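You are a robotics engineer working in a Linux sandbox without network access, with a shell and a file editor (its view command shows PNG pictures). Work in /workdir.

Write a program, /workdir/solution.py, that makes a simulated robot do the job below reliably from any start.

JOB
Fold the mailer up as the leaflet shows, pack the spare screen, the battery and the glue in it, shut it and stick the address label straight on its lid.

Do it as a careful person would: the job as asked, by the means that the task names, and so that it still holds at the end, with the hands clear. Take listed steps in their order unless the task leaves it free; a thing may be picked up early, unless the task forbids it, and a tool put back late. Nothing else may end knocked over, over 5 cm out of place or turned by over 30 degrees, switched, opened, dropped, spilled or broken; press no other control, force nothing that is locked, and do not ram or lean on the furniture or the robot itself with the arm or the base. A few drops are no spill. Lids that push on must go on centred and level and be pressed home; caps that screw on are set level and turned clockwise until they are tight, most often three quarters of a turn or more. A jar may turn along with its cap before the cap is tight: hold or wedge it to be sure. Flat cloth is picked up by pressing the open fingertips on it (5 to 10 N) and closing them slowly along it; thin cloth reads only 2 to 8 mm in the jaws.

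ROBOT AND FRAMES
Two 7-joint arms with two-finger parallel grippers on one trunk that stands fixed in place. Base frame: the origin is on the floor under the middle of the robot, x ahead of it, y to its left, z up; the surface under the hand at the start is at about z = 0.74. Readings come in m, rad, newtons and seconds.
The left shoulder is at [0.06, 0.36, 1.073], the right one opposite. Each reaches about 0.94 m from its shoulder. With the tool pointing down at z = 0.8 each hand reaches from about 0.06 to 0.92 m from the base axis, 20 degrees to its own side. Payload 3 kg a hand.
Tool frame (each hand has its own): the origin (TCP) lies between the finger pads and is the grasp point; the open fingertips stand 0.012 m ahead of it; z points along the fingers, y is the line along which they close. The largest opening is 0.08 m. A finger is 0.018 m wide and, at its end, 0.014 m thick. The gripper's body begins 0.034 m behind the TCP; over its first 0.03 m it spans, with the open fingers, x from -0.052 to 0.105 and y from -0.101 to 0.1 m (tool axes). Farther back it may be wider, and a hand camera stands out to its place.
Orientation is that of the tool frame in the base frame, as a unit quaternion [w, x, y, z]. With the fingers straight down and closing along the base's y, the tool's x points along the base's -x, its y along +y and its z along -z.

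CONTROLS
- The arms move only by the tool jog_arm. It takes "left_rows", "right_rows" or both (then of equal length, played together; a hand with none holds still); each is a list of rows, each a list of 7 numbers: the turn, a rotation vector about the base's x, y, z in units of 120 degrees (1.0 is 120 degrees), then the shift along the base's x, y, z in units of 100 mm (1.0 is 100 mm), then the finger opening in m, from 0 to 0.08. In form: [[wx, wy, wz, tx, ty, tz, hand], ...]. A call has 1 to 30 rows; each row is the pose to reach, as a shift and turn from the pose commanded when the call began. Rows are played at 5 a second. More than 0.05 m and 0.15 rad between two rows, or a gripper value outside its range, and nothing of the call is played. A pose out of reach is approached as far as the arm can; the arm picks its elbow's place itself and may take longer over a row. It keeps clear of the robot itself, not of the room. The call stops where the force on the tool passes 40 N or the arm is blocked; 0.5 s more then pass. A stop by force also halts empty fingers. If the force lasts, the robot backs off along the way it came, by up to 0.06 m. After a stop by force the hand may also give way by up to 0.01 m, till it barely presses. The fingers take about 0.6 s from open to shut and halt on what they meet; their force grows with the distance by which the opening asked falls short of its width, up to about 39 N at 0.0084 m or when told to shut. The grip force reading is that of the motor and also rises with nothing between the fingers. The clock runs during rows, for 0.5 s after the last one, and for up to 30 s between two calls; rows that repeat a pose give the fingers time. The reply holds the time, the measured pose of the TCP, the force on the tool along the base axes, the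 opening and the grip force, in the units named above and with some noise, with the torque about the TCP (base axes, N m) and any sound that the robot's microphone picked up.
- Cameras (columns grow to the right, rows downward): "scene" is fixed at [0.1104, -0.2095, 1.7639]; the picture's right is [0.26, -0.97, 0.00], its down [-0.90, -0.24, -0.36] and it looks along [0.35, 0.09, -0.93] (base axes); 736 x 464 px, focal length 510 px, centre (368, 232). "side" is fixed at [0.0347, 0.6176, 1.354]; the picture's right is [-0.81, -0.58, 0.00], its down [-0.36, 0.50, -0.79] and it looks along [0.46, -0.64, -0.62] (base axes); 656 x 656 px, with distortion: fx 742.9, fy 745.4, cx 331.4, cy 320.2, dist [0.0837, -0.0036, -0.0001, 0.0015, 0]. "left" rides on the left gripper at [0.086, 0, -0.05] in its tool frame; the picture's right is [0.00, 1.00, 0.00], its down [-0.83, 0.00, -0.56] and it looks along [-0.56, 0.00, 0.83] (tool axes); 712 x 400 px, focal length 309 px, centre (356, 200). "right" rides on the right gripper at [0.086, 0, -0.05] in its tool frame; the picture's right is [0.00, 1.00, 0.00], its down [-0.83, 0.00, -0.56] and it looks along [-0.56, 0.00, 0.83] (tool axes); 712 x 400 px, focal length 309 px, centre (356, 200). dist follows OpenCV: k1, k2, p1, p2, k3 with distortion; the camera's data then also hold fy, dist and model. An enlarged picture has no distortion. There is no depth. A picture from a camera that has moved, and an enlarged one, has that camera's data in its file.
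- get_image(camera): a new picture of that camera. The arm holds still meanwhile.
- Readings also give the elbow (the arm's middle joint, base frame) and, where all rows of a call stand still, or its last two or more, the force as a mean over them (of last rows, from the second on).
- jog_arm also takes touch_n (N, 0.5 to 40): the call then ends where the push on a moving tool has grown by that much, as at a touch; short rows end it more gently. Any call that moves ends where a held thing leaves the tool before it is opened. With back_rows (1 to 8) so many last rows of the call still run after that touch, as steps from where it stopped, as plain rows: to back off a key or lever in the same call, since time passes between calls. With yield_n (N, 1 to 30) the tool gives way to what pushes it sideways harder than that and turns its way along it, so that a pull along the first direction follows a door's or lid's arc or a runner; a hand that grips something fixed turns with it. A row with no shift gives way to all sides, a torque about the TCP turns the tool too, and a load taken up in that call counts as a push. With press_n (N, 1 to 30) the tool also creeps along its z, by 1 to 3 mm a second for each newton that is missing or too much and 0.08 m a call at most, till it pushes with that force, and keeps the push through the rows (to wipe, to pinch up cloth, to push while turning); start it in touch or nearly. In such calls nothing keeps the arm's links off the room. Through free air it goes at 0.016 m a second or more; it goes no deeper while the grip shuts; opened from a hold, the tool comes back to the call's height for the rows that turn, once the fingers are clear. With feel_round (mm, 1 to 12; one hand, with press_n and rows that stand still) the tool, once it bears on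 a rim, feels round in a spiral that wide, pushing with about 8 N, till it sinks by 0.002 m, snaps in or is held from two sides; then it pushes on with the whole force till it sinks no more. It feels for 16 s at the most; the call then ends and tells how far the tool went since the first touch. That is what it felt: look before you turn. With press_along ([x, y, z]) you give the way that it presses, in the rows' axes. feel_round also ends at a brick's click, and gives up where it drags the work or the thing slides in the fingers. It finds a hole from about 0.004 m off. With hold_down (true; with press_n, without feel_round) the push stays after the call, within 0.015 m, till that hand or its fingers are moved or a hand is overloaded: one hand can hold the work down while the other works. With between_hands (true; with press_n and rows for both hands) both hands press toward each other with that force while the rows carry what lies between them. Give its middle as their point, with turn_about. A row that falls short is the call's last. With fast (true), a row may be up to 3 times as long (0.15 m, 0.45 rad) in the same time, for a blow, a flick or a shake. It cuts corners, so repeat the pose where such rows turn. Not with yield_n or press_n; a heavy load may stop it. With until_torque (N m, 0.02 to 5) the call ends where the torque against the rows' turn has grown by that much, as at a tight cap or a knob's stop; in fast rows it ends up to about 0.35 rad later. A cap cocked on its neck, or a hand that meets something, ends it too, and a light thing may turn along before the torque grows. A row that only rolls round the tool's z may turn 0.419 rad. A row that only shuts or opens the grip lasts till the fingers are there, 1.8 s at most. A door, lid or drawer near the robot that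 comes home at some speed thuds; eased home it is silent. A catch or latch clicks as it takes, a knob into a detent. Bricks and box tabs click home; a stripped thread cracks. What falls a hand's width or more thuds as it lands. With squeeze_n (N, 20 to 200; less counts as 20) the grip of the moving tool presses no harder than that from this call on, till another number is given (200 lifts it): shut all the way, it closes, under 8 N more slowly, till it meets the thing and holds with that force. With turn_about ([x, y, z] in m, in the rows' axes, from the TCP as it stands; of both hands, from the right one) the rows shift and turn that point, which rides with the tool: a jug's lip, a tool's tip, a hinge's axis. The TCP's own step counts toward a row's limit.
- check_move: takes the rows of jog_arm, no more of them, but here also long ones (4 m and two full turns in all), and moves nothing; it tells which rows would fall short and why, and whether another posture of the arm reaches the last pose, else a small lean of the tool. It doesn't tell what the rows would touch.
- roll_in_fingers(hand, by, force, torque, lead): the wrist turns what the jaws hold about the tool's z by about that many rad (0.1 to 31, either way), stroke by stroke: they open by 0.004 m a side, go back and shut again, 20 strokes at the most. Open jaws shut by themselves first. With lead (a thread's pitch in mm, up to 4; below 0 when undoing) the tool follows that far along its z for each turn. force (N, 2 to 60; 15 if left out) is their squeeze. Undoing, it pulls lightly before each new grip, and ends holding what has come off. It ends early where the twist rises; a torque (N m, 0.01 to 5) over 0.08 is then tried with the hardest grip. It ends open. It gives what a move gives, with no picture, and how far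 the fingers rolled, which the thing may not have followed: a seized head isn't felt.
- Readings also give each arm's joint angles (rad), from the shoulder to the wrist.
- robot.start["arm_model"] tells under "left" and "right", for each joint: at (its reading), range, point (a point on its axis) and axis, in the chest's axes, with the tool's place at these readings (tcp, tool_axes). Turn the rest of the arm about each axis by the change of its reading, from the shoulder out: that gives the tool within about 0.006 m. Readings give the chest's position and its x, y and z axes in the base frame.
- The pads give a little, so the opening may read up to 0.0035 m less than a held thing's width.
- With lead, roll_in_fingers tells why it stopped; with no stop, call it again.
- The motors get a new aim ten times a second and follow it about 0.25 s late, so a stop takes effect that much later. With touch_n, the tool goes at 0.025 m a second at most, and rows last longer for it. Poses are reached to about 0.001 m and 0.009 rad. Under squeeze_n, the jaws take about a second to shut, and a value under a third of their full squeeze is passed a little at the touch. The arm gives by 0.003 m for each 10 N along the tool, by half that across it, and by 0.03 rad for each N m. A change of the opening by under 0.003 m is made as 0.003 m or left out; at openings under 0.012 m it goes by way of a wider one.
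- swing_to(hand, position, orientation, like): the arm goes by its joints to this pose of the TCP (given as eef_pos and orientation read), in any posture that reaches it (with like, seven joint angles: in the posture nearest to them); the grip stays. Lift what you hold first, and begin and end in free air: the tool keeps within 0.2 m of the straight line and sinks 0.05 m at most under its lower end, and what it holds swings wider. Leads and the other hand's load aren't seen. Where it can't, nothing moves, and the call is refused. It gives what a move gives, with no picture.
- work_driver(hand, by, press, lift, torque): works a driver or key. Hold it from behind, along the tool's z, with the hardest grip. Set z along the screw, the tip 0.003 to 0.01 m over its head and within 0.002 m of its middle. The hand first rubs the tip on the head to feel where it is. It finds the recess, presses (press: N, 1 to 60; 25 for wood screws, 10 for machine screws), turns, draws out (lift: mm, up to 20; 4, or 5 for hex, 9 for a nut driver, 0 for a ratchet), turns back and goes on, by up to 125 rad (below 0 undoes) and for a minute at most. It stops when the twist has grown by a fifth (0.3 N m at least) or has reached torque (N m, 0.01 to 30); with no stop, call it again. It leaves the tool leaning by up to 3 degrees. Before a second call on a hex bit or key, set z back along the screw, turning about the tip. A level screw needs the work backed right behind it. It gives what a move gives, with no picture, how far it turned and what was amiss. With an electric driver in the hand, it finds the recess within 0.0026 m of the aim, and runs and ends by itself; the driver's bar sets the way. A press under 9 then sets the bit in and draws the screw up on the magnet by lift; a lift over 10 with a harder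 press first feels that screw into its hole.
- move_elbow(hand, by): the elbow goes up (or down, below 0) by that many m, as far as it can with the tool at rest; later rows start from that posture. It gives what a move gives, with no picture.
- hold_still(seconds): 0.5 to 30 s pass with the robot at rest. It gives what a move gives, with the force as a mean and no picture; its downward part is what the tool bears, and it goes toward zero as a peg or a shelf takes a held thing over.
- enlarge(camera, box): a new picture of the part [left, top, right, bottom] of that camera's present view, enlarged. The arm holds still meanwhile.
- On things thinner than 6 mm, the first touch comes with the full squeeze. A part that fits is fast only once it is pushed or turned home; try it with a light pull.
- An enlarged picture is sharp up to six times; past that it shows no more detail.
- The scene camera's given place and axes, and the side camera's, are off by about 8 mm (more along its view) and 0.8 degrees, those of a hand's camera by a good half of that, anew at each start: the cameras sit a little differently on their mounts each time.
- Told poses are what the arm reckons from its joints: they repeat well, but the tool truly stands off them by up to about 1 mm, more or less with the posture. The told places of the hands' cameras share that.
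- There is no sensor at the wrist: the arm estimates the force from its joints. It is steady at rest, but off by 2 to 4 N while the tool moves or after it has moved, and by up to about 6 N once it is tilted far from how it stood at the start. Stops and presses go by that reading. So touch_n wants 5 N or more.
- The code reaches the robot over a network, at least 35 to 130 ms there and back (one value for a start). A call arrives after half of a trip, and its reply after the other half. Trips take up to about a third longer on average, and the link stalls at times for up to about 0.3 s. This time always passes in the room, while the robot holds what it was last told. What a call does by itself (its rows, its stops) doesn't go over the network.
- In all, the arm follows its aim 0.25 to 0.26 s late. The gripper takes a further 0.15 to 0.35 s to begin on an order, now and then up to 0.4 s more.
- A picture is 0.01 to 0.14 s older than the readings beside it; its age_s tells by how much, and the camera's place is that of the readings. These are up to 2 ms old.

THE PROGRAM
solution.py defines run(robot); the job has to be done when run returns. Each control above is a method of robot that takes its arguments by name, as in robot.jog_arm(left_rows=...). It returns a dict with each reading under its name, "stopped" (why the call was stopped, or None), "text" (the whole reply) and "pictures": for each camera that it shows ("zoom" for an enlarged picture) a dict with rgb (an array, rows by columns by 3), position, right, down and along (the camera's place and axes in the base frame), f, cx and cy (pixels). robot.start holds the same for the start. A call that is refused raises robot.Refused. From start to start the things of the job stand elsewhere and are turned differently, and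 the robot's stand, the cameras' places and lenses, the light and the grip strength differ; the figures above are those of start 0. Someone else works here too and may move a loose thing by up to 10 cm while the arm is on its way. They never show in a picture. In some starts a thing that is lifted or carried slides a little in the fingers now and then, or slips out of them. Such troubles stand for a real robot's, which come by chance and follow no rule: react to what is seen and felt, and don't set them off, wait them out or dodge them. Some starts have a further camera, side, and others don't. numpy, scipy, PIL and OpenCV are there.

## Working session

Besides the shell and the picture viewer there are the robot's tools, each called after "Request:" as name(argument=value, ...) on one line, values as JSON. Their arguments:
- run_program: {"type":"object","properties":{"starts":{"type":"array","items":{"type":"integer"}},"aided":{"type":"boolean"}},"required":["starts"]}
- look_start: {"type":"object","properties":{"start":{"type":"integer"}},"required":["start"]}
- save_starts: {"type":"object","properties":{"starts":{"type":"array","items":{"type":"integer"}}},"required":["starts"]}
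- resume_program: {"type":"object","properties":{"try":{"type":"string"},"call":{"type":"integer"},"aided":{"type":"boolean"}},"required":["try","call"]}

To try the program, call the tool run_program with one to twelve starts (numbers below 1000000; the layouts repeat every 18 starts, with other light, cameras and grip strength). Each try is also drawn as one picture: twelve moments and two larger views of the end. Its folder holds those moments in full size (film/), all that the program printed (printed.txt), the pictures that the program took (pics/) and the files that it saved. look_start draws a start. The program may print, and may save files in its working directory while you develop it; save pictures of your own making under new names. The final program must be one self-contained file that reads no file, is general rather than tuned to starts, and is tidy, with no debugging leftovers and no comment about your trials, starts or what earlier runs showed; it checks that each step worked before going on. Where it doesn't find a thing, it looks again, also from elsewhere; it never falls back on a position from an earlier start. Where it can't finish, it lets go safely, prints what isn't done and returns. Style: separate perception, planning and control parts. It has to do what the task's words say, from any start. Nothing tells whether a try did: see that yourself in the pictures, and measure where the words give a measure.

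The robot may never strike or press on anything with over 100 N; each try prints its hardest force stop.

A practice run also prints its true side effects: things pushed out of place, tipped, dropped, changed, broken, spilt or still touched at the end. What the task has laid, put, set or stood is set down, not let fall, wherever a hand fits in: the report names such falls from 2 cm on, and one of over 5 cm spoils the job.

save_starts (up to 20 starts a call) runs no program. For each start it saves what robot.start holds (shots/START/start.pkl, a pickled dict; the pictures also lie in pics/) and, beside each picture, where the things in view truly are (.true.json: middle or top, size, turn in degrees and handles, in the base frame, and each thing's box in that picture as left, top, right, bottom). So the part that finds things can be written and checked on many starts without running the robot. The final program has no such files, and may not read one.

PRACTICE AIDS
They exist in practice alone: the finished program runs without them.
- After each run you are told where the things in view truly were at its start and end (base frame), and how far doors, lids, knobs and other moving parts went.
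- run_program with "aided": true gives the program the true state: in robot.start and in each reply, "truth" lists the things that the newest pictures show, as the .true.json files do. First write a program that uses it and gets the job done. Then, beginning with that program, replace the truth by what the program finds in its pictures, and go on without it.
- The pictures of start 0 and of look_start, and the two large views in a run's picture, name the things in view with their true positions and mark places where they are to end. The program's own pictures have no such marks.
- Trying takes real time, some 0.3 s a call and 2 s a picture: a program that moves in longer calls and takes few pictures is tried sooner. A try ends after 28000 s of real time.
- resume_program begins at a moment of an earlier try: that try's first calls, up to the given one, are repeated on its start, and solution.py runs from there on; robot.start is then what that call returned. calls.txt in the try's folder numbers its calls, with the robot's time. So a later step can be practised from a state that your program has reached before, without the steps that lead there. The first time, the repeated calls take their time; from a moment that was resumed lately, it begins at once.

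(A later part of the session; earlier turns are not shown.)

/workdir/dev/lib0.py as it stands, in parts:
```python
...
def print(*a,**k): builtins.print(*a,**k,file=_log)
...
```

```bash
cd /workdir/dev; for f in e4 z1 z2 z3 z5 z6 w2 w3 w4; do echo "#### $f"; cat $f.py; done
```

```text
#### e4
def run(robot):
    g=Rig(robot); g.cams=robot.start['pictures']
    D=frame([0,0,-1],y=[0,1,0])
    P=np.array([0.58,0.42,0.74])
    g.go('left',(P+[0,0,0.15],D,0))
    for ax,deg in [(1,-20),(1,-40),(0,5),(0,10),(0,20),(0,-10)]:
        R=rotv(np.eye(3)[ax]*np.radians(-deg))@D
        V=np.array([[x,y,0.012] for x in(-.009,.009) for y in (-.014,.014)])@R.T
        h=-V[:,2].min()
        g.go('left',(P+[0,0,0.03],R,0),(P+[0,0,h+0.003],),(P+[0,0,h-0.003],R,0,0.002))
        p,Rm=g.pose('left'); V=np.array([[x,y,0.012] for x in(-.009,.009) for y in (-.014,.014)])@Rm.T
        print(ax,deg,'tool z',Rm[:,2],'x',Rm[:,0],'height',round((p[2]-0.74)*1000,2),'box model',round(-V[:,2].min()*1000,2),g.force('left'))
        g.go('left',(P+[0,0,0.03],))
    g.go('left',(P+[0,0,0.15],D,0.08))
    T=truth(robot.start); m=T['mailer']; c=np.array(m['centre']); c[2]=0.74; M=rz(np.radians(m['yaw']))
    W=lambda x,y,z: c+M@np.array([x,y,z])/1000
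    ex,ey,ez=M.T
    RL=frame([0,0,-1],x=-ex)
    def pad(r,z,tau,op=0.08,y=20):
        t=np.radians(tau); zz=-np.sin(t)*ex-np.cos(t)*ez; u=np.cos(t)*ex-np.sin(t)*ez
        return (W(r,y,z)-0.012*zz-op/2*u, frame(zz,x=-ey), op)
    g.play({'left':g.line('left',(W(-40,0,150),RL,0),(W(-40,0,25),)),'right':g.line('right',pad(235,150,3),pad(235,15,3))}); g.show()
    g.go('left',(W(-40,0,10),),step=0.003); g.show('left press'); 
    g.go('right',pad(230,0.9,3),step=0.003); g.show()
    g.go('right',pad(221.5,0.9,3),step=0.002); g.show()
    for x,z in ((220.5,4),(219.5,8),(218,14),(216,20),(212,30),(206,40)):
        g.go('right',pad(x,z,3),step=0.003); g.show(f'{x} {z}')
    g.zoom('side',W(200,25,40),0.2)
    g.go('right',pad(235,40,3),step=0.004); g.show(f'rel')
    g.go('right',pad(235,140,3)); g.show(f'rel')
#### z1
def main(robot):
    g=X(robot,14); W=g.W
    Fr=lambda y,z,a=2.5,op=80,x=22: jaw(W,x,y,z,a,op,out=-EY,cam=EX)
    Tu=lambda y,z,a=2.5,op=80,x=0: jaw(W,x,y,z,a,op,out=EY,cam=-EX)
    bstop=lambda y,z,a=0: nose(W,0,y,z,a,60,out=EY,camera=-1)
    fstop=lambda y,z,a=0: nose(W,0,y,z,a,60,out=-EY,camera=1)
    g.mv(left=[g.up('left',60)],right=[g.up('right',60)])
    g.mv(right=[Fr(-125,130,20)]); g.mv(left=[bstop(270,130)])
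    g.mv(left=[bstop(270,6)],right=[Fr(-121,8)]); g.mv(left=[bstop(270,-4)],step=0.003); g.tell('ready')
    g.mv(right=[Fr(-117.5,0.7),Fr(-101,0.7)],step=0.003); g.tell('preload')
    tilt=lambda z: np.degrees(np.arcsin((3.5-z)/(80 if z<3.5 else 93)))
    def af(t,pre):
        z=0.5+(64-pre)*sin(t); return Fr(-49+3-(67-pre)*cos(t),z,max(-10,tilt(z)))
    g.mv(right=[af(*q) for q in ((4,12),(8,12),(13,12),(18,11))]); g.tell('lifted')
    g.mv(right=[af(*q) for q in ((24,10),(30,10),(37,10),(44,10),(50,10))]); g.tell('lifted')
    g.mv(right=[af(*q) for q in ((45,2),(33,-3),(20,-6))]+[Fr(-125,20,10),Fr(-125,60,10)],step=0.02); g.tell('released')
    g.mv(right=[fstop(-125,60),fstop(-116,6)]); g.mv(left=[bstop(275,60),Tu(285,60,15),Tu(275,8)]); g.mv(right=[fstop(-111,4)]); g.tell('ready')
    g.mv(left=[Tu(272,0.5),Tu(254,-0.5)],step=0.003); g.tell('preload')
    def at(t,pre): return Tu(208.5-3+(62-pre)*cos(t),-0.5+(59-pre)*sin(t))
    g.mv(left=[at(*q) for q in ((4,13),(8,13),(13,13),(18,12))]); g.tell('lifted')
    g.mv(left=[at(*q) for q in ((24,11),(30,10),(37,9),(44,8),(50,8))]); g.tell('lifted')
    g.mv(left=[at(*q) for q in ((45,2),(33,-3),(20,-6))]+[Tu(280,20,10),Tu(280,60,10)],step=0.02); g.tell('released')
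    W=g.locate()
    g.mv(left=[bstop(275,60),bstop(270,8),bstop(265,6)]); g.mv(right=[fstop(-125,60),Fr(-125,60,20),Fr(-120,8,20)]); g.tell('ready')
    def arc(th,a=20):
        c=spot({'F':th},'F',0,-113,0)+V(0,3,0); t=max(th,90-a); return Fr(c[1]+11*cos(t),max(6,c[2]-11*sin(t)),a)
    t0=g.A['F']
    for a,b in ((t0-3,50),(50,90),(90,141)):
        g.mv(right=[arc(t) for t in np.arange(a,b,7)]+[arc(b)],step=0.02); g.tell(b)
    g.wait(15)
    g.mv(right=[arc(t) for t in np.arange(132,60,-7)]); g.tell('released')
    g.mv(right=[g.up('right',60)],left=[bstop(280,60)]); g.tell('done')
    W=g.locate()
    hold=lambda z: nose(W,178,0,z+17*sin(15),15,60,out=EX,camera=1)
    g.mv(right=[hold(110),hold(8)]); g.mv(right=[hold(-4)],step=0.003); g.tell('hold')
    g.mv(left=[Tu(285,60,35),Tu(280,12,35)])
    T0=g.A['T']
    def arc(th):
        l=np.clip(0.8*th,0,11); A={'B':th,'LID':l,'T':T0+0.35*l}; a=np.interp(th,(0,40),(35,20))
        c=spot(A,'T',0,267.5,0); t=max(sum(A.values()),90-a); return Tu(c[1]-11*cos(t),max(9,c[2]-11*sin(t)),a)
    for a,b in ((-2,10),(10,30),(30,60),(60,90),(90,120),(120,140)):
        g.mv(left=[arc(t) for t in np.arange(a,b,5)]+[arc(b)]); g.tell(b)
    g.view((0,0,60),0.5); g.wait(15); g.tell('held')
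    g.mv(left=[arc(t) for t in np.arange(132,50,-7)]); g.tell('released')
    g.mv(left=[g.up('left',60)]); g.tell('done'); g.view((0,30,80),0.5)
#### z2
def main(robot):
    g=X(robot,14); W=g.W; g.A.update(F=15)
    Fr=lambda y,z,a=2.5,op=80,x=22: jaw(W,x,y,z,a,op,out=-EY,cam=EX)
    Tu=lambda y,z,a=2.5,op=80,x=0: jaw(W,x,y,z,a,op,out=EY,cam=-EX)
    bstop=lambda y,z,a=0: nose(W,0,y,z,a,60,out=EY,camera=-1)
    fstop=lambda y,z,a=0: nose(W,0,y,z,a,60,out=-EY,camera=1)
    g.cmd['left'][2]=0.08; g.cmd['right'][2]=0.06
    g.mv(left=[Tu(270,0.5),Tu(264,0),Tu(253,-3)],step=0.003); g.tell('preload')
    tilt=lambda z: np.degrees(np.arcsin((3.5-z)/(80 if z<3.5 else 93)))
    def at(t,pre):
        z=0.5+(59-pre)*sin(t); return Tu(208.5-3+(62-pre)*cos(t),z-3.5,max(-10,tilt(z)))
    g.mv(left=[at(*q) for q in ((4,14),(8,14),(13,14),(18,13))]); g.tell('lifted')
    g.mv(left=[at(*q) for q in ((24,12),(30,11),(37,10),(44,9))]); g.tell('lifted')
    g.mv(left=[at(*q) for q in ((42,2),(33,-3),(20,-6))]+[Tu(280,20,10),Tu(280,60,10)],step=0.02); g.tell('released')
    W=g.locate()
    g.mv(left=[bstop(275,60),bstop(270,8),bstop(265,6)]); g.mv(right=[fstop(-125,60),Fr(-125,60,20),Fr(-120,8,20)]); g.tell('ready')
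    def arc(th,a=20):
        c=spot({'F':th},'F',0,-113,0)+V(0,3,0); t=max(th,90-a); return Fr(c[1]+11*cos(t),max(6,c[2]-11*sin(t)),a)
    t0=g.A['F']
    for a,b in ((t0-3,50),(50,90),(90,141)):
        g.mv(right=[arc(t) for t in np.arange(a,b,7)]+[arc(b)],step=0.02); g.tell(b)
    g.wait(15)
    g.mv(right=[arc(t) for t in np.arange(132,60,-7)]); g.tell('released')
    g.mv(right=[g.up('right',60)],left=[bstop(280,60)]); g.tell('done')
    W=g.locate()
    hold=lambda z: nose(W,178,0,z+17*sin(15),15,60,out=EX,camera=1)
    g.mv(right=[hold(110),hold(8)]); g.mv(right=[hold(-4)],step=0.003); g.tell('hold')
    g.mv(left=[Tu(280,60,22),Tu(276,7,22)])
    T0=g.A['T']
    def arc(th):
        l=np.clip(0.8*th,0,8); A={'B':th,'LID':l,'T':T0+0.35*l}; a=22
        c=spot(A,'T',0,267.5,0); t=max(sum(A.values()),90-a); return Tu(c[1]-12*cos(t),max(7,c[2]-12*sin(t)),a)
    for a,b in ((-2,10),(10,30),(30,60),(60,90),(90,120),(120,140)):
        g.mv(left=[arc(t) for t in np.arange(a,b,5)]+[arc(b)]); g.tell(b)
    g.view((0,0,60),0.5); g.wait(15); g.tell('held')
    g.mv(left=[arc(t) for t in np.arange(132,50,-7)]); g.tell('released')
    g.mv(left=[g.up('left',60)]); g.tell('done'); g.view((0,30,80),0.5)
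#### z3
def main(robot):
    g=X(robot,14); W=g.W; g.A.update(F=84,B=80,T=15)
    for side,mx,h,o in (('L',-1,'left','right'),('R',1,'right','left')):
        if side=='R': W=g.locate()
        S=W.side(mx); O=W.side(-mx); A=dict(F=84,B=80)
        hold=lambda z: nose(O,178,0,z+17*sin(15),15,60,out=EX,camera=1)
        if side=='R':
            g.mv(right=[nose(S,178,0,20,15,60),nose(S,200,0,100,15,60)])
            g.mv(left=[hold(110),hold(8)]); g.mv(left=[hold(-4)],step=0.003)
        go=lambda *P,**k: g.mv(**{h:list(P)},**k)
        shift=lambda P,*d: (P[0]+S.dir(*d)/1000,P[1],P[2])
        if side=='L': go(g.up(h,40),shift(front_ear(S,A,-15),60,60,240))
        go(shift(front_ear(S,A,-15),30,0,90),front_ear(S,A,-15))
        for ths in ((0,15,30,45),(60,75,90),(105,120,132)):
            go(*[front_ear(S,A,t) for t in ths],step=0.012); g.tell(ths)
        g.wait(15)
        go(*[front_ear(S,A,t) for t in (120,100,80,60)],step=0.012); g.tell('released')
        P=back_ear(S,A,-12)
        go(shift(front_ear(S,A,60),40,0,40),shift(P,55,0,45),shift(P,30,0,3),P); g.tell('behind')
        for ths in ((0,10,20,30),(45,55,64)):
            go(*[back_ear(S,A,t) for t in ths],step=0.012); g.tell(ths)
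        g.wait(12)
        go(*[back_ear(S,A,t) for t in (50,35,20)],shift(back_ear(S,A,20),40,0,20),step=0.02); g.tell('released')
        go(back_ear2(S,175,45,45),back_ear2(S,*BACK2[0]))
        for qs in (BACK2[1:3],BACK2[3:5],BACK2[5:]):
            go(*[back_ear2(S,*q) for q in qs],step=0.012); g.tell(qs[-1])
        g.wait(15)
        go(*[back_ear2(S,*q) for q in BACK2[-2:1:-1]],back_ear2(S,150,20,60),back_ear2(S,190,10,120),step=0.02); g.tell('released')
    g.view((0,0,60),0.45)
#### z5
def main(robot):
    g=X(robot,14); W=g.W; g.A.update(F=77,B=72,T=15)
    for side,mx,h,o in (('R',1,'right','left'),):
        if side=='R': W=g.locate()
        S=W.side(mx); O=W.side(-mx); A=dict(F=80,B=76)
        hold=lambda z: nose(O,178,0,z+17*sin(15),15,60,out=EX,camera=1)
        if side=='R':
            g.mv(right=[nose(S,178,0,20,15,60),nose(S,200,0,100,15,60)])
            g.mv(left=[hold(110),hold(8)]); g.mv(left=[hold(-4)],step=0.003)
        go=lambda *P,**k: g.mv(**{h:list(P)},**k)
        shift=lambda P,*d: (P[0]+S.dir(*d)/1000,P[1],P[2])
        if side=='L': go(g.up(h,40),shift(front_ear(S,A,-15),60,60,240))
        go(shift(front_ear(S,A,-15),30,0,90),front_ear(S,A,-15))
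        for ths in ((0,15,30,45),(60,75,90),(105,120,132)):
            go(*[front_ear(S,A,t) for t in ths],step=0.012); g.tell(ths)
        g.wait(15)
        go(*[front_ear(S,A,t) for t in (120,100,80,60)],step=0.012); g.tell('released')
        P=back_ear(S,A,-12)
        go(shift(front_ear(S,A,60),40,0,40),shift(P,55,0,45),shift(P,30,0,3),P); g.tell('behind')
        for ths in ((0,10,20,30),(45,55,64)):
            go(*[back_ear(S,A,t) for t in ths],step=0.012); g.tell(ths)
        g.wait(12)
        go(*[back_ear(S,A,t) for t in (50,35,20)],shift(back_ear(S,A,20),40,0,20),step=0.02); g.tell('released')
        go(back_ear2(S,175,45,45),back_ear2(S,*BACK2[0]))
        for qs in (BACK2[1:3],BACK2[3:5],BACK2[5:]):
            go(*[back_ear2(S,*q) for q in qs],step=0.012); g.tell(qs[-1])
        g.wait(15)
        go(*[back_ear2(S,*q) for q in BACK2[-2:1:-1]],back_ear2(S,150,20,60),back_ear2(S,190,10,120),step=0.02); g.tell('released')
    g.mv(left=[hold(20),shift(hold(110),-30,0,0)]); g.view((0,0,60),0.45)
#### z6
def main(robot):
    g=X(robot,14); W=g.W; L,R=W.side(-1),W.side(1); Y=-3; g.A.update(F=78,B=75,T=15,Lfe=77,Rfe=78,Lbe=73,Rbe=74)
    def both(f,**k): g.mv(left=f(L),right=f(R),**k)
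    both(lambda S:[jaw(S,235,Y,120,4,54),jaw(S,233,Y,8,4,54)])
    both(lambda S:[jaw(S,228,Y,0.3,4,54),jaw(S,224,Y,0,4,54),jaw(S,217.5,Y,-1,4,54)],step=0.003); g.tell('preload')
    arc=lambda S,t,pre: jaw(S,156.5+(66.5-pre)*cos(t),Y,-1+(66.5-pre)*sin(t),4,54)
    for ts in ((3,7,11,16,21),(26,31,36,41,46,51)):
        both(lambda S:[arc(S,t,6) for t in ts]); g.tell(ts)
    both(lambda S:[arc(S,45,0),arc(S,35,-3),arc(S,20,-7),jaw(S,245,Y,30,10,22)],step=0.02); g.tell('released'); g.need(Liw=15,Riw=15)
    E=lambda S,x,z,a,op: jaw(S,x,Y,z,a,op,'inner','back')
    both(lambda S:[E(S,245,50,19,0),E(S,225,12,19,0)]); g.tell('ready')
    for pts in (((205,20,19,0),(190,40,19,0)),((170,58,19,0),(150,72,19,0)),((125,85,25,10),(100,95,35,25)),((75,97,42,40),(55,95,45,46))):
        both(lambda S:[E(S,*q) for q in pts],step=0.012); g.tell(pts[-1])
    P=lambda S,x,z,a,op: jaw(S,x,Y,z,a,op)
    both(lambda S:[P(S,91,48,42,46)],step=0.012); g.tell('two point')
    g.mv(left=[P(L,93,50,55,50)],step=0.012); g.tell('left back')
    for q in ((91,38,32,42),(90.5,30,20,38),(90.5,28,10,30),(90.5,28,0,22),(90.5,28,0,14),(90.5,28,0,9),(90.5,24,0,9),(90.5,21,0,9),(90.5,18,0,9),(90.5,15,0,9)):
        g.mv(right=[P(R,*q)],step=0.008); g.tell((q,g.last['right_opening'],g.last['right_gripper_force']))
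    g.pic('right')
    g.mv(right=[P(R,100,25,0,30),P(R,100,120,0,30)]); g.tell('released'); g.pic('right'); g.view()
#### w2
def lock(g,S,h):
    go=lambda *P,**k: g.mv(**{h:list(P)},**k)
    go(claw(S,90.3,40,0,24,8),claw(S,90.1,31,0,9.3,8),step=0.008); g.wait(0.5); g.tell(('pinch',g.last[h+'_opening'],g.last[h+'_gripper_force']))
    for z in (22,16,13):
        r=go(claw(S,90.1,z,0,9.3,8),step=0.004); g.tell((z,g.last[h+'_opening'],g.last[h+'_gripper_force']))
        if 'click' in r['text']: break
    go(claw(S,90.1,28,0,9.3,8),claw(S,100,30,0,30,8)); g.tell('released')
def main(robot):
    g=X(robot,14); W=g.W; L,R=W.side(-1),W.side(1); g.A.update(F=78,B=75,T=15,Lfe=77,Rfe=78,Lbe=73,Rbe=74)
    def both(f,**k): g.mv(left=f(L),right=f(R),**k)
    E=lambda S,x,z,a,op,Y=-12: claw(S,x,z,a,op,0,Y,'inner','back')
    both(lambda S:[E(S,*q) for q in ((219,24,27,0,-3),(209,39,35,0,-5),(194,52,42,0,-8),(178,62,45,0),(157,76,45,25),(132,86,45,50))],step=0.012); g.tell('lifted')
    both(lambda S:[claw(S,*q) for q in ((148,43,45,50),(122,44,45,50),(105,46,45,50),(91,48,45,48))],step=0.012); g.tell('up')
    g.mv(left=[claw(L,91,50,55,50)],step=0.012)
    g.mv(right=[claw(R,91,47,30,43,3),claw(R,90.5,48,15,39,6),claw(R,90.3,50,3,36,8)],step=0.008); g.tell('loose')
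    g.mv(left=[claw(L,*q) for q in ((105,46,45,50),(122,44,45,50),(148,43,45,50),(190,50,45,50),(215,70,40,50),(215,150,20,50))],step=0.02); g.tell('left off'); g.A['Low']=43
    Fr=lambda x,y,z: L.pose((x,y-53.3,z),lean(EX,38),EX,80)
    g.mv(left=[L.pose((140,-20,170),lean(EX,25),az(-45),80),Fr(80,-40,150),Fr(55,-80,100),Fr(55,-80,50)]); g.tell('front')
    g.mv(left=[Fr(55,-64,50),Fr(55,-49,50)],step=0.006); g.tell('F pushed')
    g.mv(left=[Fr(55,-75,50)],step=0.01); g.tell('F released')
    Tu=lambda x,y,z: L.pose((x,y+13.3,z),lean(EX,35),EX,0)
    g.mv(left=[Fr(60,-70,110),Fr(70,-10,170),Tu(130,0,200),Tu(150,130,220),Tu(45,130,198)]); g.tell('back')
    for y in (70,45,32):
        g.mv(left=[Tu(45,y,200)],step=0.012); g.tell(y)
    lock(g,R,'right'); g.need(Rtop=85)
    g.mv(left=[Tu(45,70,200)])
    W=g.locate(); L,R=W.side(-1),W.side(1)
    g.mv(right=[claw(R,100,60,0,50,8),claw(R,100,60,30,50,4),claw(R,90.5,50,55,50)]); g.tell('stop')
    g.mv(left=[Tu(150,80,220),L.pose((170,0,190),lean(EX,25),az(-45),50),claw(L,215,150,20,50),claw(L,215,70,40,50),claw(L,190,50,45,50)]); g.tell('claw')
    g.mv(left=[claw(L,*q) for q in ((148,43,45,50),(122,44,45,50),(105,46,45,50),(91,48,45,48))],step=0.012); g.tell('up')
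    g.mv(left=[claw(L,91,47,30,43,3),claw(L,90.5,48,15,39,6),claw(L,90.3,50,3,36,8)],step=0.008); g.tell('loose')
    lock(g,L,'left')
    g.mv(left=[claw(L,100,110,0,30,8),claw(L,200,140,10,30,8)],right=[claw(R,120,70,50,50),claw(R,200,120,20,50)]); g.tell('done'); g.view((0,0,60),0.35)
#### w3
def lock(g,S,h):
    go=lambda *P,**k: g.mv(**{h:list(P)},**k)
    go(claw(S,90.3,40,0,24,8),claw(S,90.1,31,0,9.3,8),step=0.008); g.wait(0.5); g.tell(('pinch',g.last[h+'_opening'],g.last[h+'_gripper_force']))
    for z in (22,16,13):
        r=go(claw(S,90.1,z,0,9.3,8),step=0.004); g.tell((z,g.last[h+'_opening'],g.last[h+'_gripper_force']))
        if 'click' in r['text']: break
    go(claw(S,90.1,28,0,9.3,8),claw(S,100,30,0,30,8)); g.tell('released')
def main(robot):
    g=X(robot,14); W=g.W; L,R=W.side(-1),W.side(1); g.A.update(F=88,B=87,T=15,Lfe=77,Rfe=88,Lbe=73,Rbe=88,Row=90,Rtop=90,Riw=90)
    E=lambda S,x,z,a,op,Y=-12: claw(S,x,z,a,op,0,Y,'inner','back')
    Tu=lambda x,y,z: L.pose((x,y+13.3,z),lean(EX,35),EX,0)
    g.mv(left=[Tu(150,80,220),L.pose((200,0,190),lean(EX,25),az(-45),0),E(L,205,130,25,0),E(L,190,75,42,0)]); g.tell('claw')
    g.mv(left=[E(L,*q) for q in ((178,66,45,0),(157,76,45,25),(132,86,45,50))],step=0.012); g.tell('lifted')
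    g.mv(left=[claw(L,*q) for q in ((148,43,45,50),(122,44,45,50),(105,46,45,50),(91,48,45,48))],step=0.012); g.tell('up')
    g.mv(left=[claw(L,91,47,30,43,3),claw(L,90.5,48,15,39,6),claw(L,90.3,50,3,36,8)],step=0.008); g.tell('loose')
    lock(g,L,'left')
    g.mv(left=[claw(L,100,110,0,30,8),claw(L,200,140,10,30,8)],right=[claw(R,120,70,50,50),claw(R,200,120,20,50)]); g.tell('done'); g.view((0,0,60),0.35)
#### w4
def main(robot):
    g=X(robot,14); W=Work((0.445,0.075),np.radians(-83)); g.W=W; L,R=W.side(-1),W.side(1); g.A.update(F=88,B=87,T=15,Lfe=90,Rfe=88,Lbe=90,Rbe=88,Row=90,Rtop=90,Riw=90)
    h='left'; S=L
    def go(*P,step=0.004,**k):
        r=g.play({h:g.line(h,*P,step=step)},**k); g.tell((round(P[-1][2]*1000,1),g.last[h+'_opening'],g.last[h+'_gripper_force'],round(W.local(g.pose(h)[0])[2]-12,1))); return r
    go(claw(S,90.3,40,0,24,8),claw(S,90.1,31,0,9.3,8),step=0.008); g.wait(0.5); g.tell(('pinch',g.last[h+'_opening'],g.last[h+'_gripper_force']))
    for z in (22,22,22,16,16,13):
        r=go(claw(S,90.1,z,0,g.last[h+'_opening']*1000 if g.last['stopped'] else g.cmd[h][2]*1000,8))
        if r['stopped']: print(r['text'])
```

```bash
cd /workdir/dev; for f in w7 w8 w9 w10 w12 w13 w14; do echo "#### $f"; cat $f.py; done; cat ../mk.sh ../last.sh ../off.py; ls ../runs | tail -50 | tr '\n' ' '
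```

```text
#### w7
def main(robot):
    g=X(robot,14); W=g.W; L,R=W.side(-1),W.side(1); g.A.update(TRAY)
    g.mv(right=[wall_hold(R,120,30),wall_hold(R,45,30)]); g.mv(right=[wall_hold(R,45,0)]); g.tell('hold')
    g.mv(left=[tuck_pinch(L,0,12,60,lift=70),tuck_pinch(L,0,12,60)]); g.mv(left=[tuck_pinch(L,0,12,0)]); g.tell('pinch')
    for a,b in ((0,-40),(-40,-80),(-80,-105)):
        g.mv(left=[tuck_pinch(L,t,max(12,-t),0) for t in np.linspace(a,b,9)[1:]]); g.tell(b)
    g.wait(15)
    g.mv(left=[tuck_pinch(L,t,-t,0) for t in np.linspace(-105,-65,9)[1:]]); g.tell('back')
    g.mv(left=[tuck_pinch(L,-65,65,60)]); g.tell('open'); lid=g.A['LID']
    g.mv(left=[tuck_pinch(L,-65,65,60,lift=70)]); 
    P=wing_push(L,lid,0,back=12); out=lambda P,*d:(P[0]+L.dir(*d)/1000,P[1],P[2])
    g.mv(left=[out(P,50,-10,100),out(P,40,0,0),P]); g.tell('under')
    for a,b in ((0,50),(50,100),(100,130),(130,145),(145,160)):
        g.mv(left=[wing_push(L,lid,t) for t in np.linspace(a,b,6)[1:]],soft=True); g.tell(b)
        if np.linalg.norm(g.force('left'))>9: break
    g.wait(15); g.view((0,50,70),0.4,'scene'); g.tell('held')
    g.mv(left=[wing_push(L,lid,t) for t in np.linspace(b,60,10)[1:]]); g.mv(left=[out(wing_push(L,lid,60),60,0,60)]); g.view((0,50,70),0.4,'scene'); g.tell('released')
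#### w8
def fold_wing(g,S,h,lid):
    go=lambda *P,**k: g.mv(**{h:list(P)},**k)
    P=wing_push(S,lid,0,back=12)
    go(shift(S,P,50,-10,100),shift(S,P,40,0,0),P); g.tell('under')
    for a,b in ((0,100),(100,160)):
        go(*[wing_push(S,lid,t) for t in np.linspace(a,b,11)[1:]],soft=True); g.tell(b)
    g.wait(15)
    go(*[wing_push(S,lid,t) for t in np.linspace(b,60,10)[1:]],shift(S,wing_push(S,lid,60),60,0,60)); g.tell('released')
def main(robot):
    g=X(robot,14); W=g.W; L,R=W.side(-1),W.side(1); g.A.update({**TRAY,'LID':-64,'T':61,'Lwing':93})
    g.mv(right=[wall_hold(R,45,30)]); g.mv(right=[wall_hold(R,120,30),shift(R,wall_hold(R,140,0),130,0,0)])
    g.mv(left=[wall_hold(L,140,30),wall_hold(L,45,30)]); g.mv(left=[wall_hold(L,45,0)],squeeze_n=20); g.tell('hold')
    fold_wing(g,R,'right',-64)
    g.mv(left=[wall_hold(L,45,30)]); g.mv(left=[wall_hold(L,140,30)],right=[shift(R,wall_hold(R,160,0),200,0,0)]); g.tell('free')
    for c,yaw,size,fl,r,p,off in (((0.583,0.398),-55,(132,58,16),3,0,22,54),((0.48,0.523),-6,(85,48,16),19,3,12,30),((0.7,0.265),-145,(115,24,18),35,5,0,0)):
        I=Work(c,np.radians(yaw if sin(yaw)<0 else yaw+180))
        G=lambda z,op: I.pose((-off,0,size[2]-7+z),EZ,-EX,op)
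        g.mv(left=[G(120,80),G(0,80)]); g.mv(left=[G(0,0)],squeeze_n=20); g.wait(0.5); w=g.last['left_opening']*1000; g.tell(('grip',w,g.last['left_gripper_force']))
        P=lambda op: place(W,size,fl,0,r,p,off,7,op)
        g.mv(left=[G(120,0),shift(W,P(0),0,0,90),shift(W,P(0),0,0,20)]); g.mv(left=[P(0)],step=0.006); g.tell('down')
        g.mv(left=[P(size[1]+3)]); g.wait(0.5); g.tell(('open',g.last['left_opening']))
        g.mv(left=[shift(W,P(size[1]+3),0,0,100)]); g.pic('left')
        print({n:(W.local(t['centre']).round(),t['yaw'],t['tilt']) for n,t in truth(g.reply).items() if n in('glue','battery','spare screen')})
    g.mv(left=[shift(L,wall_hold(L,160,0),160,0,0)]); g.view((0,30,50),0.3,'scene'); g.tell('packed')
#### w9
def main(robot):
    g=X(robot,14); W=g.W; L,R=W.side(-1),W.side(1); g.A.update({**TRAY,'LID':-64,'T':61,'Lwing':93,'Rwing':92})
    for c,yaw,size,fl,r,p,off in (((0.583,0.398),-55,(132,58,16),3,0,22,54),((0.48,0.523),-6,(85,48,16),19,3,12,30),((0.7,0.265),-145,(115,24,18),35,5,0,0)):
        I=Work(c,np.radians(yaw if sin(yaw)<0 else yaw+180))
        G=lambda z,op: I.pose((-off,0,size[2]-7+z),EZ,-EX,op)
        g.mv(left=[G(120,80),G(0,80)]); g.mv(left=[G(0,0)],squeeze_n=20); g.wait(0.5); w=g.last['left_opening']*1000; g.tell(('grip',w,g.last['left_gripper_force']))
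        P=lambda op: place(W,size,fl,0,r,p,off,7,op)
        g.mv(left=[G(60,0),W.pose((-260,0,125),EZ,-EX,0),W.pose((-off,0,125),EZ,-EX,0),shift(W,P(0),0,0,20)]); g.mv(left=[P(0)],step=0.006); g.tell('down')
        g.mv(left=[P(size[1]+3)]); g.wait(0.5); g.tell(('open',g.last['left_opening']))
        g.mv(left=[shift(W,P(size[1]+3),0,0,30),W.pose((0,0,135),EZ,-EX,80)]); g.pic('left')
        print({n:(W.local(t['centre']).round(),t['yaw'],t['tilt']) for n,t in truth(g.reply).items() if n in('glue','battery','spare screen')})
        g.mv(left=[W.pose((-220,0,135),EZ,-EX,80)])
    g.view((0,30,50),0.3,'scene'); g.tell('packed')
#### w10
def main(robot):
    g=X(robot,14); W=g.W; L,R=W.side(-1),W.side(1); g.A.update({**TRAY,'LID':-63,'T':61,'Lwing':93,'Rwing':92})
    g.mv(right=[rim_hold(R,-70),rim_hold(R,-10)]); g.mv(right=[rim_hold(R,4)],step=0.003); g.tell('hold')
    P=shut_pose(W,-63,61,back=20)
    g.mv(left=[shift(W,P,-150,0,50),shift(W,P,0,0,50),P]); g.tell('behind')
    lam=(-63,-45,-20,0,25,45,53,60); tau=(61,80,90,95,105,115,118,115)
    for a,b in zip(lam,lam[1:]):
        g.mv(left=[shut_pose(W,l,np.interp(l,lam,tau)) for l in np.linspace(a,b,5)[1:]],step=0.012); g.view((0,20,80),0.3); g.tell((b,np.interp(b,lam,tau)))
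    for y,z in ((-15,85),(-18,76),(-20,70),(-20,66)):
        g.mv(left=[W.pose((-5,y,z),EZ,-EX,50)],step=0.006); g.tell(z)
    g.wait(15); g.tell('held')
    g.mv(left=[W.pose((-5,-20,120),EZ,-EX,50)],right=[rim_hold(R,-70)]); g.tell('released')
    g.mv(left=[W.pose((-250,-20,220),EZ,-EX,50)]); g.wait(10); g.view((0,0,50),0.25,'scene'); g.tell('end')
#### w12
def lab(F,y,z,phi,op,x=0,cam=EX): return F.pose((x,y,z),V(0,-cos(phi),sin(phi)),cam,op)
def main(robot):
    g=X(robot,14); W=g.W; L,R=W.side(-1),W.side(1)
    F=Work((0.588,-0.326),np.radians(-82)); phi=35
    def lt(tag):
        g.zoom('side',g.pose('right')[0]+[0.03,0,-0.01],0.2); t=truth(g.reply).get('address label')
        g.tell((tag,g.last['right_opening'],t and (F.local(t['centre']).round(),t['yaw'],t['tilt'],t['size'],t['foot_top_z'])))
    g.mv(right=[g.up('right',100),lab(F,-80,150,phi,24),lab(F,-60,80,phi,24),lab(F,-31,75,phi,24)]); lt('at'); g.pic('right')
    g.mv(right=[lab(F,-31,75,phi,0)]); g.wait(0.5); lt('pinch'); g.pic('right')
    g.mv(right=[lab(F,-30,85,phi,0),lab(F,-26,100,phi,0)],step=0.005); lt('peel')
    g.mv(right=[lab(F,-18,120,phi,0),lab(F,-15,140,phi,0)],step=0.005); lt('peel')
    g.mv(right=[lab(F,-25,170,phi,0)],step=0.01); lt('off'); g.pic('right')
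#### w13
def lab(F,y,z,phi,op,x=0,cam=EX): return F.pose((x,y,z),V(0,-cos(phi),sin(phi)),cam,op)
def main(robot):
    g=X(robot,14); W=Work((0.447,0.078),np.radians(-84)); g.W=W; L,R=W.side(-1),W.side(1); phi=35; g.cmd['right'][2]=0
    g.A.update({**TRAY,'LID':91,'T':88,'Lwing':92,'Rwing':92})
    def lt(tag):
        g.zoom('scene',W.pt(0,0,70),0.16); t=truth(g.reply).get('address label')
        g.tell((tag,g.last['right_opening'],t and (W.local(t['centre']).round(),t['yaw'],t['tilt'],t['foot_top_z'])))
    g.mv(left=[W.pose((-330,60,160),EZ,-EX,0)])
    g.mv(right=[lab(W,-13,170,phi,0),lab(W,-13,125,phi,0)]); lt('above')
    g.mv(right=[lab(W,-14,112,phi,0)],step=0.003); lt('touch')
    g.mv(right=[lab(W,-23,98,phi,0)],step=0.003); lt('lay')
    g.mv(right=[lab(W,-29,80,phi,0)],step=0.003); lt('laid'); g.pic('right')
    g.mv(right=[lab(W,-29+2.3,80+3.3,phi,8)],step=0.003); g.wait(0.5); lt('open'); g.pic('right')
    g.mv(right=[lab(W,-50,83,phi,8)],step=0.003); lt('back'); g.pic('right')
    g.mv(right=[lab(W,-70,100,phi,8)]); lt('away'); g.pic('right')
#### w14
def lab(F,y,z,phi,op,x=0,cam=EX): return F.pose((x,y,z),V(0,-cos(phi),sin(phi)),cam,op)
def main(robot):
    g=X(robot,14); W=Work((0.447,0.078),np.radians(-84)); g.W=W; L,R=W.side(-1),W.side(1); phi=35; g.cmd['right'][2]=0
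    g.A.update({**TRAY,'LID':91,'T':88,'Lwing':92,'Rwing':92})
    def lt(tag):
        g.zoom('scene',W.pt(0,0,70),0.16); t=truth(g.reply).get('address label')
        g.tell((tag,g.last['right_opening'],t and (W.local(t['centre']).round(),t['yaw'],t['tilt'],t['foot_top_z'])))
    pin=lambda z: corner(L,(0,30,z),V(0.6,0.35,1),EY,0,-13.3,8.5)
    g.mv(left=[shift(L,pin(150),80,0,0),pin(85)]); g.mv(left=[pin(61)],step=0.003); lt('pinned'); g.pic('right')
    g.mv(right=[lab(W,-29+2.3,80+3.3,phi,8)],step=0.003); g.wait(0.5); lt('open')
    g.mv(right=[lab(W,-50,83,phi,8)],step=0.003); lt('back'); g.pic('right')
    g.mv(right=[lab(W,-70,100,phi,8)]); lt('away'); g.pic('right')
    g.mv(left=[pin(90),shift(L,pin(150),150,0,0)]); lt('free')
    P=lambda y,z: W.pose((0,y,z),EZ,-EY,16)
    g.mv(right=[lab(W,-70,150,phi,8),P(33,130),P(33,75)])
    for y in (34,17,0,-17,-33):
        g.mv(right=[P(y,72)]); g.mv(right=[P(y,62)],step=0.004); g.tell(y); g.mv(right=[P(y,74)])
    g.mv(right=[P(0,130),shift(R,P(0,150),200,0,0)]); lt('pressed')
    g.mv(right=[W.pose((110,0,75),lean(EX,30),EX,80)]); g.cams['right']=g.pic('right'); g.zoom('right',W.pt(0,0,66),0.07)
#!/bin/bash
cd /workdir; cat dev/lib0.py dev/model.py dev/$1.py > solution.py; python3 -m py_compile solution.py
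#!/bin/bash
R=$(ls -d /workdir/runs/* | tail -1); echo $R; sed "s/box \[[^]]*\] //" $R/log.txt; tail -15 $R/printed.txt
tail -1 $R/calls.txt
import builtins
exec(open('/workdir/dev/lib0.py').read().replace("open('log.txt','w',buffering=1)","None")); exec(open('/workdir/dev/model.py').read())
print=builtins.print
W=Work((0.45,0.05),-np.pi/2)
045_start14 046_start14 047_start14 048_start14 049_start14 050_start14 051_start14 052_start14 053_start14 054_start14 055_start14 056_start14 057_start14 058_start14 059_start14 060_start14 061_start14 062_start14 063_start14 064_start14 065_start14 066_start14 067_start14 068_start14 069_start14 070_start14 071_start14 072_start14 073_start14 074_start14 075_start14 076_start14 077_start14 078_start14 079_start14 080_start14 081_start14 082_start14 083_start14 084_start14 085_start14 086_start14 087_start14 088_start14 089_start14 090_start14 091_start14 092_start14 093_start14 094_start14 
```

View /workdir/start0/pics/000_scene.png

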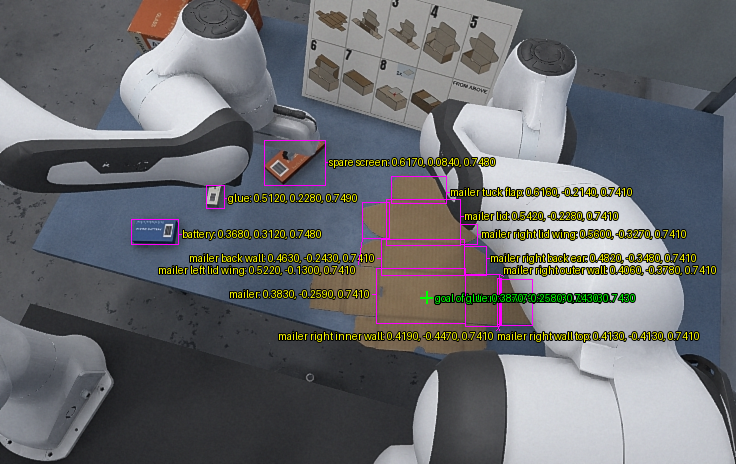

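```bash
cd /workdir; cat rect.py | head -40; ls pics | head -30; python3 -c "
import pickle,json
s=pickle.load(open('shots/0/start.pkl','rb'))
print(s.keys()); print(json.dumps(s['arm_model']['left']))
print({k:v for k,v in s['pictures']['left'].items() if k!='rgb'})
print({k:v for k,v in s['pictures']['side'].items() if k!='rgb'})
for i in range(18):
    s=pickle.load(open(f'shots/{i}/start.pkl','rb'))
    print(i,s['left_eef_pos'],s['right_eef_pos'],s['chest position'],{k:(v['rgb'].shape[:2],round(v['f'])) for k,v in s['pictures'].items()},[round(x,2) for x in s['pictures']['scene']['position']])
"
```

```text
import json,numpy as np,cv2
R='runs/003_start0/pics/'
a=np.radians(-79);M=np.array([[np.cos(a),-np.sin(a),0],[np.sin(a),np.cos(a),0],[0,0,1]]);c=np.array([0.383,-0.259,0.743])
s=3.0
xs=np.arange(-250,250,1/s);ys=np.arange(290,-140,-1/s)
X,Y=np.meshgrid(xs,ys);P=np.stack([X,Y,0*X],-1)/1000@M.T+c
out=None
for k in range(2,7):
    cam=json.load(open(R+f'{k:03d}_zoom.json'));im=cv2.imread(R+f'{k:03d}_zoom.png')
    d=P-cam['position'];z=d@cam['along'];u=cam['cx']+cam['f']*(d@cam['right'])/z-.5;v=cam['cy']+cam['f']*(d@cam['down'])/z-.5
    w=cv2.remap(im,u.astype('f4'),v.astype('f4'),cv2.INTER_LINEAR)
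    ok=(u>2)&(u<733)&(v>2)&(v<461)
    if out is None: out=w
    else: out[ok]=w[ok]
cv2.imwrite('pics/rect.png',out)
m=((out[...,2].astype(int)-out[...,0])>15).astype('u1')
cs,h=cv2.findContours(m,cv2.RETR_CCOMP,cv2.CHAIN_APPROX_NONE)
for C in cs:
    if cv2.contourArea(C)>300:
        A=cv2.approxPolyDP(C,1.8,True)[:,0]
        Q=np.c_[xs[A[:,0]],ys[A[:,1]]]
        print(cv2.contourArea(C)/s/s,[tuple(map(float,np.round(q,1))) for q in Q])
m.png
m2.png
rect.png
scene_a.png
scene_b.png
dict_keys(['stopped', 'text', 'time_s', 'left_eef_pos', 'left_orientation', 'left_contact_force', 'left_wrist_torque', 'left_opening', 'left_gripper_force', 'left_joint angles', 'left_elbow', 'right_eef_pos', 'right_orientation', 'right_contact_force', 'right_wrist_torque', 'right_opening', 'right_gripper_force', 'right_joint angles', 'right_elbow', 'chest position', 'chest axes', 'pictures', 'arm_model'])
{"at": [0.52901, -0.03944, 0.08465, 2.25025, 0.00436, 0.92974, 0.61191], "range": [[-2.86234, 2.86234], [-1.72788, 1.72788], [-2.86234, 2.86234], [0.10472, 3.03687], [-2.86234, 2.86234], [-0.57596, 3.12414], [-3.64774, 2.07694]], "point": [[0.06, 0.36, 0.0], [0.06, 0.36, 0.0], [0.0492, 0.3663, 0.3158], [0.1166, 0.3188, 0.319], [0.409, 0.1136, 0.1558], [0.409, 0.1136, 0.1558], [0.4812, 0.063, 0.0489]], "axis": [[0.0, 0.0, -1.0], [0.5046, 0.8633, 0.0], [0.0341, -0.0199, -0.9992], [0.5758, 0.8176, 0.0033], [-0.6569, 0.4602, 0.5973], [0.5736, 0.8191, -0.0001], [-0.0008, 0.0007, 1.0]], "slides": [false, false, false, false, false, false, false], "tcp": [0.4813, 0.0629, -0.0511], "tool_axes": [[-1.0, -0.001, -0.0008], [-0.001, 1.0, -0.0007], [0.0008, -0.0007, -1.0]]}
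{'position': array([0.3953, 0.0625, 1.0723]), 'right': array([-0.001 ,  1.    , -0.0017]), 'down': array([0.8265, 0.0018, 0.5629]), 'along': array([ 5.629e-01, -8.000e-04, -8.265e-01]), 'f': 309.0, 'cx': 356.0, 'cy': 200.0, 'age_s': 0.141}
{'position': array([0.0347, 0.6176, 1.354 ]), 'right': array([-0.8149, -0.5797,  0.    ]), 'down': array([-0.3573,  0.5022, -0.7875]), 'along': array([ 0.4565, -0.6417, -0.6163]), 'f': 742.9, 'cx': 331.4, 'cy': 320.2, 'fy': 745.4, 'dist': array([ 0.0837, -0.0036, -0.0001,  0.0015,  0.    ]), 'model': 'radial', 'age_s': 0.126}
0 [0.4812, 0.0633, 1.0219] [0.5578, -0.3124, 0.9875] [0.0, 0.0001, 1.073] {'scene': ((464, 736), 510), 'right': ((400, 712), 309), 'left': ((400, 712), 309), 'side': ((656, 656), 743)} [np.float64(0.11), np.float64(-0.21), np.float64(1.76)]
1 [0.5147, 0.1907, 1.0012] [0.4969, -0.2514, 1.0454] [0.0001, -0.0, 1.0731] {'scene': ((464, 736), 532), 'right': ((400, 712), 309), 'left': ((400, 712), 309), 'side': ((656, 656), 646)} [np.float64(0.39), np.float64(-0.15), np.float64(1.83)]
2 [0.5557, 0.2773, 1.0778] [0.5342, -0.2332, 0.9872] [-0.0001, 0.0001, 1.073] {'scene': ((464, 736), 352), 'right': ((400, 712), 309), 'left': ((400, 712), 309), 'side': ((656, 656), 608)} [np.float64(0.38), np.float64(-0.21), np.float64(1.8)]
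3 [0.4786, 0.2096, 1.0833] [0.5185, -0.1907, 1.06] [-0.0, -0.0, 1.0729] {'scene': ((464, 736), 554), 'right': ((400, 712), 309), 'left': ((400, 712), 309), 'side': ((656, 656), 676)} [np.float64(0.67), np.float64(0.17), np.float64(2.18)]
4 [0.5405, 0.2285, 1.0271] [0.4888, -0.1599, 0.9825] [-0.0001, -0.0, 1.0729] {'scene': ((464, 736), 349), 'right': ((400, 712), 309), 'left': ((400, 712), 309), 'side': ((656, 656), 713)} [np.float64(0.33), np.float64(0.02), np.float64(1.8)]
5 [0.6303, 0.2239, 0.986] [0.6121, -0.2695, 1.0372] [0.0002, 0.0001, 1.073] {'scene': ((464, 736), 484), 'right': ((400, 712), 309), 'left': ((400, 712), 309), 'side': ((656, 656), 529)} [np.float64(0.23), np.float64(-0.07), np.float64(1.78)]
6 [0.6372, 0.1807, 1.079] [0.58, -0.2338, 1.0114] [-0.0, -0.0, 1.073] {'scene': ((464, 736), 637), 'right': ((400, 712), 309), 'left': ((400, 712), 309), 'side': ((656, 656), 822)} [np.float64(0.21), np.float64(0.12), np.float64(2.1)]
7 [0.5772, 0.1275, 1.0638] [0.4534, -0.2588, 1.034] [0.0, 0.0, 1.0728] {'scene': ((464, 736), 586), 'right': ((400, 712), 309), 'left': ((400, 712), 309), 'side': ((656, 656), 597)} [np.float64(0.47), np.float64(0.1), np.float64(2.16)]
8 [0.5903, 0.2476, 0.9776] [0.4968, -0.2462, 1.0293] [0.0, 0.0001, 1.073] {'scene': ((464, 736), 383), 'right': ((400, 712), 309), 'left': ((400, 712), 309), 'side': ((656, 656), 551)} [np.float64(0.23), np.float64(0.17), np.float64(1.77)]
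9 [0.5823, 0.3214, 1.0653] [0.5328, -0.1139, 1.0117] [0.0002, 0.0, 1.0729] {'scene': ((464, 736), 369), 'right': ((400, 712), 309), 'left': ((400, 712), 309), 'side': ((656, 656), 614)} [np.float64(0.56), np.float64(0.14), np.float64(1.82)]
10 [0.4739, 0.3387, 0.9954] [0.6723, -0.1327, 1.055] [-0.0001, 0.0, 1.0729] {'scene': ((464, 736), 485), 'right': ((400, 712), 309), 'left': ((400, 712), 309), 'side': ((656, 656), 594)} [np.float64(0.19), np.float64(0.21), np.float64(1.83)]
11 [0.5219, 0.4511, 1.0695] [0.5005, -0.116, 1.0035] [0.0002, 0.0001, 1.073] {'scene': ((464, 736), 637), 'right': ((400, 712), 309), 'left': ((400, 712), 309), 'side': ((656, 656), 500)} [np.float64(0.11), np.float64(-0.19), np.float64(2.14)]
12 [0.5971, 0.2356, 0.993] [0.5208, -0.2393, 1.0448] [0.0001, 0.0, 1.0732] {'scene': ((464, 736), 449), 'right': ((400, 712), 309), 'left': ((400, 712), 309), 'side': ((656, 656), 553)} [np.float64(0.31), np.float64(-0.06), np.float64(1.8)]
13 [0.5481, 0.4039, 0.9939] [0.5047, -0.1313, 0.9778] [-0.0001, 0.0002, 1.073] {'scene': ((464, 736), 637), 'right': ((400, 712), 309), 'left': ((400, 712), 309), 'side': ((656, 656), 782)} [np.float64(0.11), np.float64(0.16), np.float64(2.14)]
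14 [0.482, 0.44, 1.0421] [0.6518, -0.1186, 1.0624] [-0.0002, 0.0, 1.073] {'scene': ((464, 736), 566), 'right': ((400, 712), 309), 'left': ((400, 712), 309), 'side': ((656, 656), 690)} [np.float64(0.4), np.float64(-0.11), np.float64(1.85)]
15 [0.5335, 0.3215, 1.0371] [0.5152, -0.1559, 1.0191] [0.0001, -0.0, 1.073] {'scene': ((464, 736), 555), 'right': ((400, 712), 309), 'left': ((400, 712), 309), 'side': ((656, 656), 561)} [np.float64(0.28), np.float64(0.34), np.float64(2.18)]
16 [0.5077, 0.1785, 1.0409] [0.6103, -0.2867, 0.9935] [0.0001, 0.0001, 1.073] {'scene': ((464, 736), 583), 'right': ((400, 712), 309), 'left': ((400, 712), 309), 'side': ((656, 656), 877)} [np.float64(0.29), np.float64(-0.26), np.float64(1.75)]
17 [0.5907, 0.3559, 0.9836] [0.494, -0.184, 0.9825] [0.0001, -0.0001, 1.0731] {'scene': ((464, 736), 391), 'right': ((400, 712), 309), 'left': ((400, 712), 309), 'side': ((656, 656), 516)} [np.float64(0.37), np.float64(0.05), np.float64(1.79)]
```

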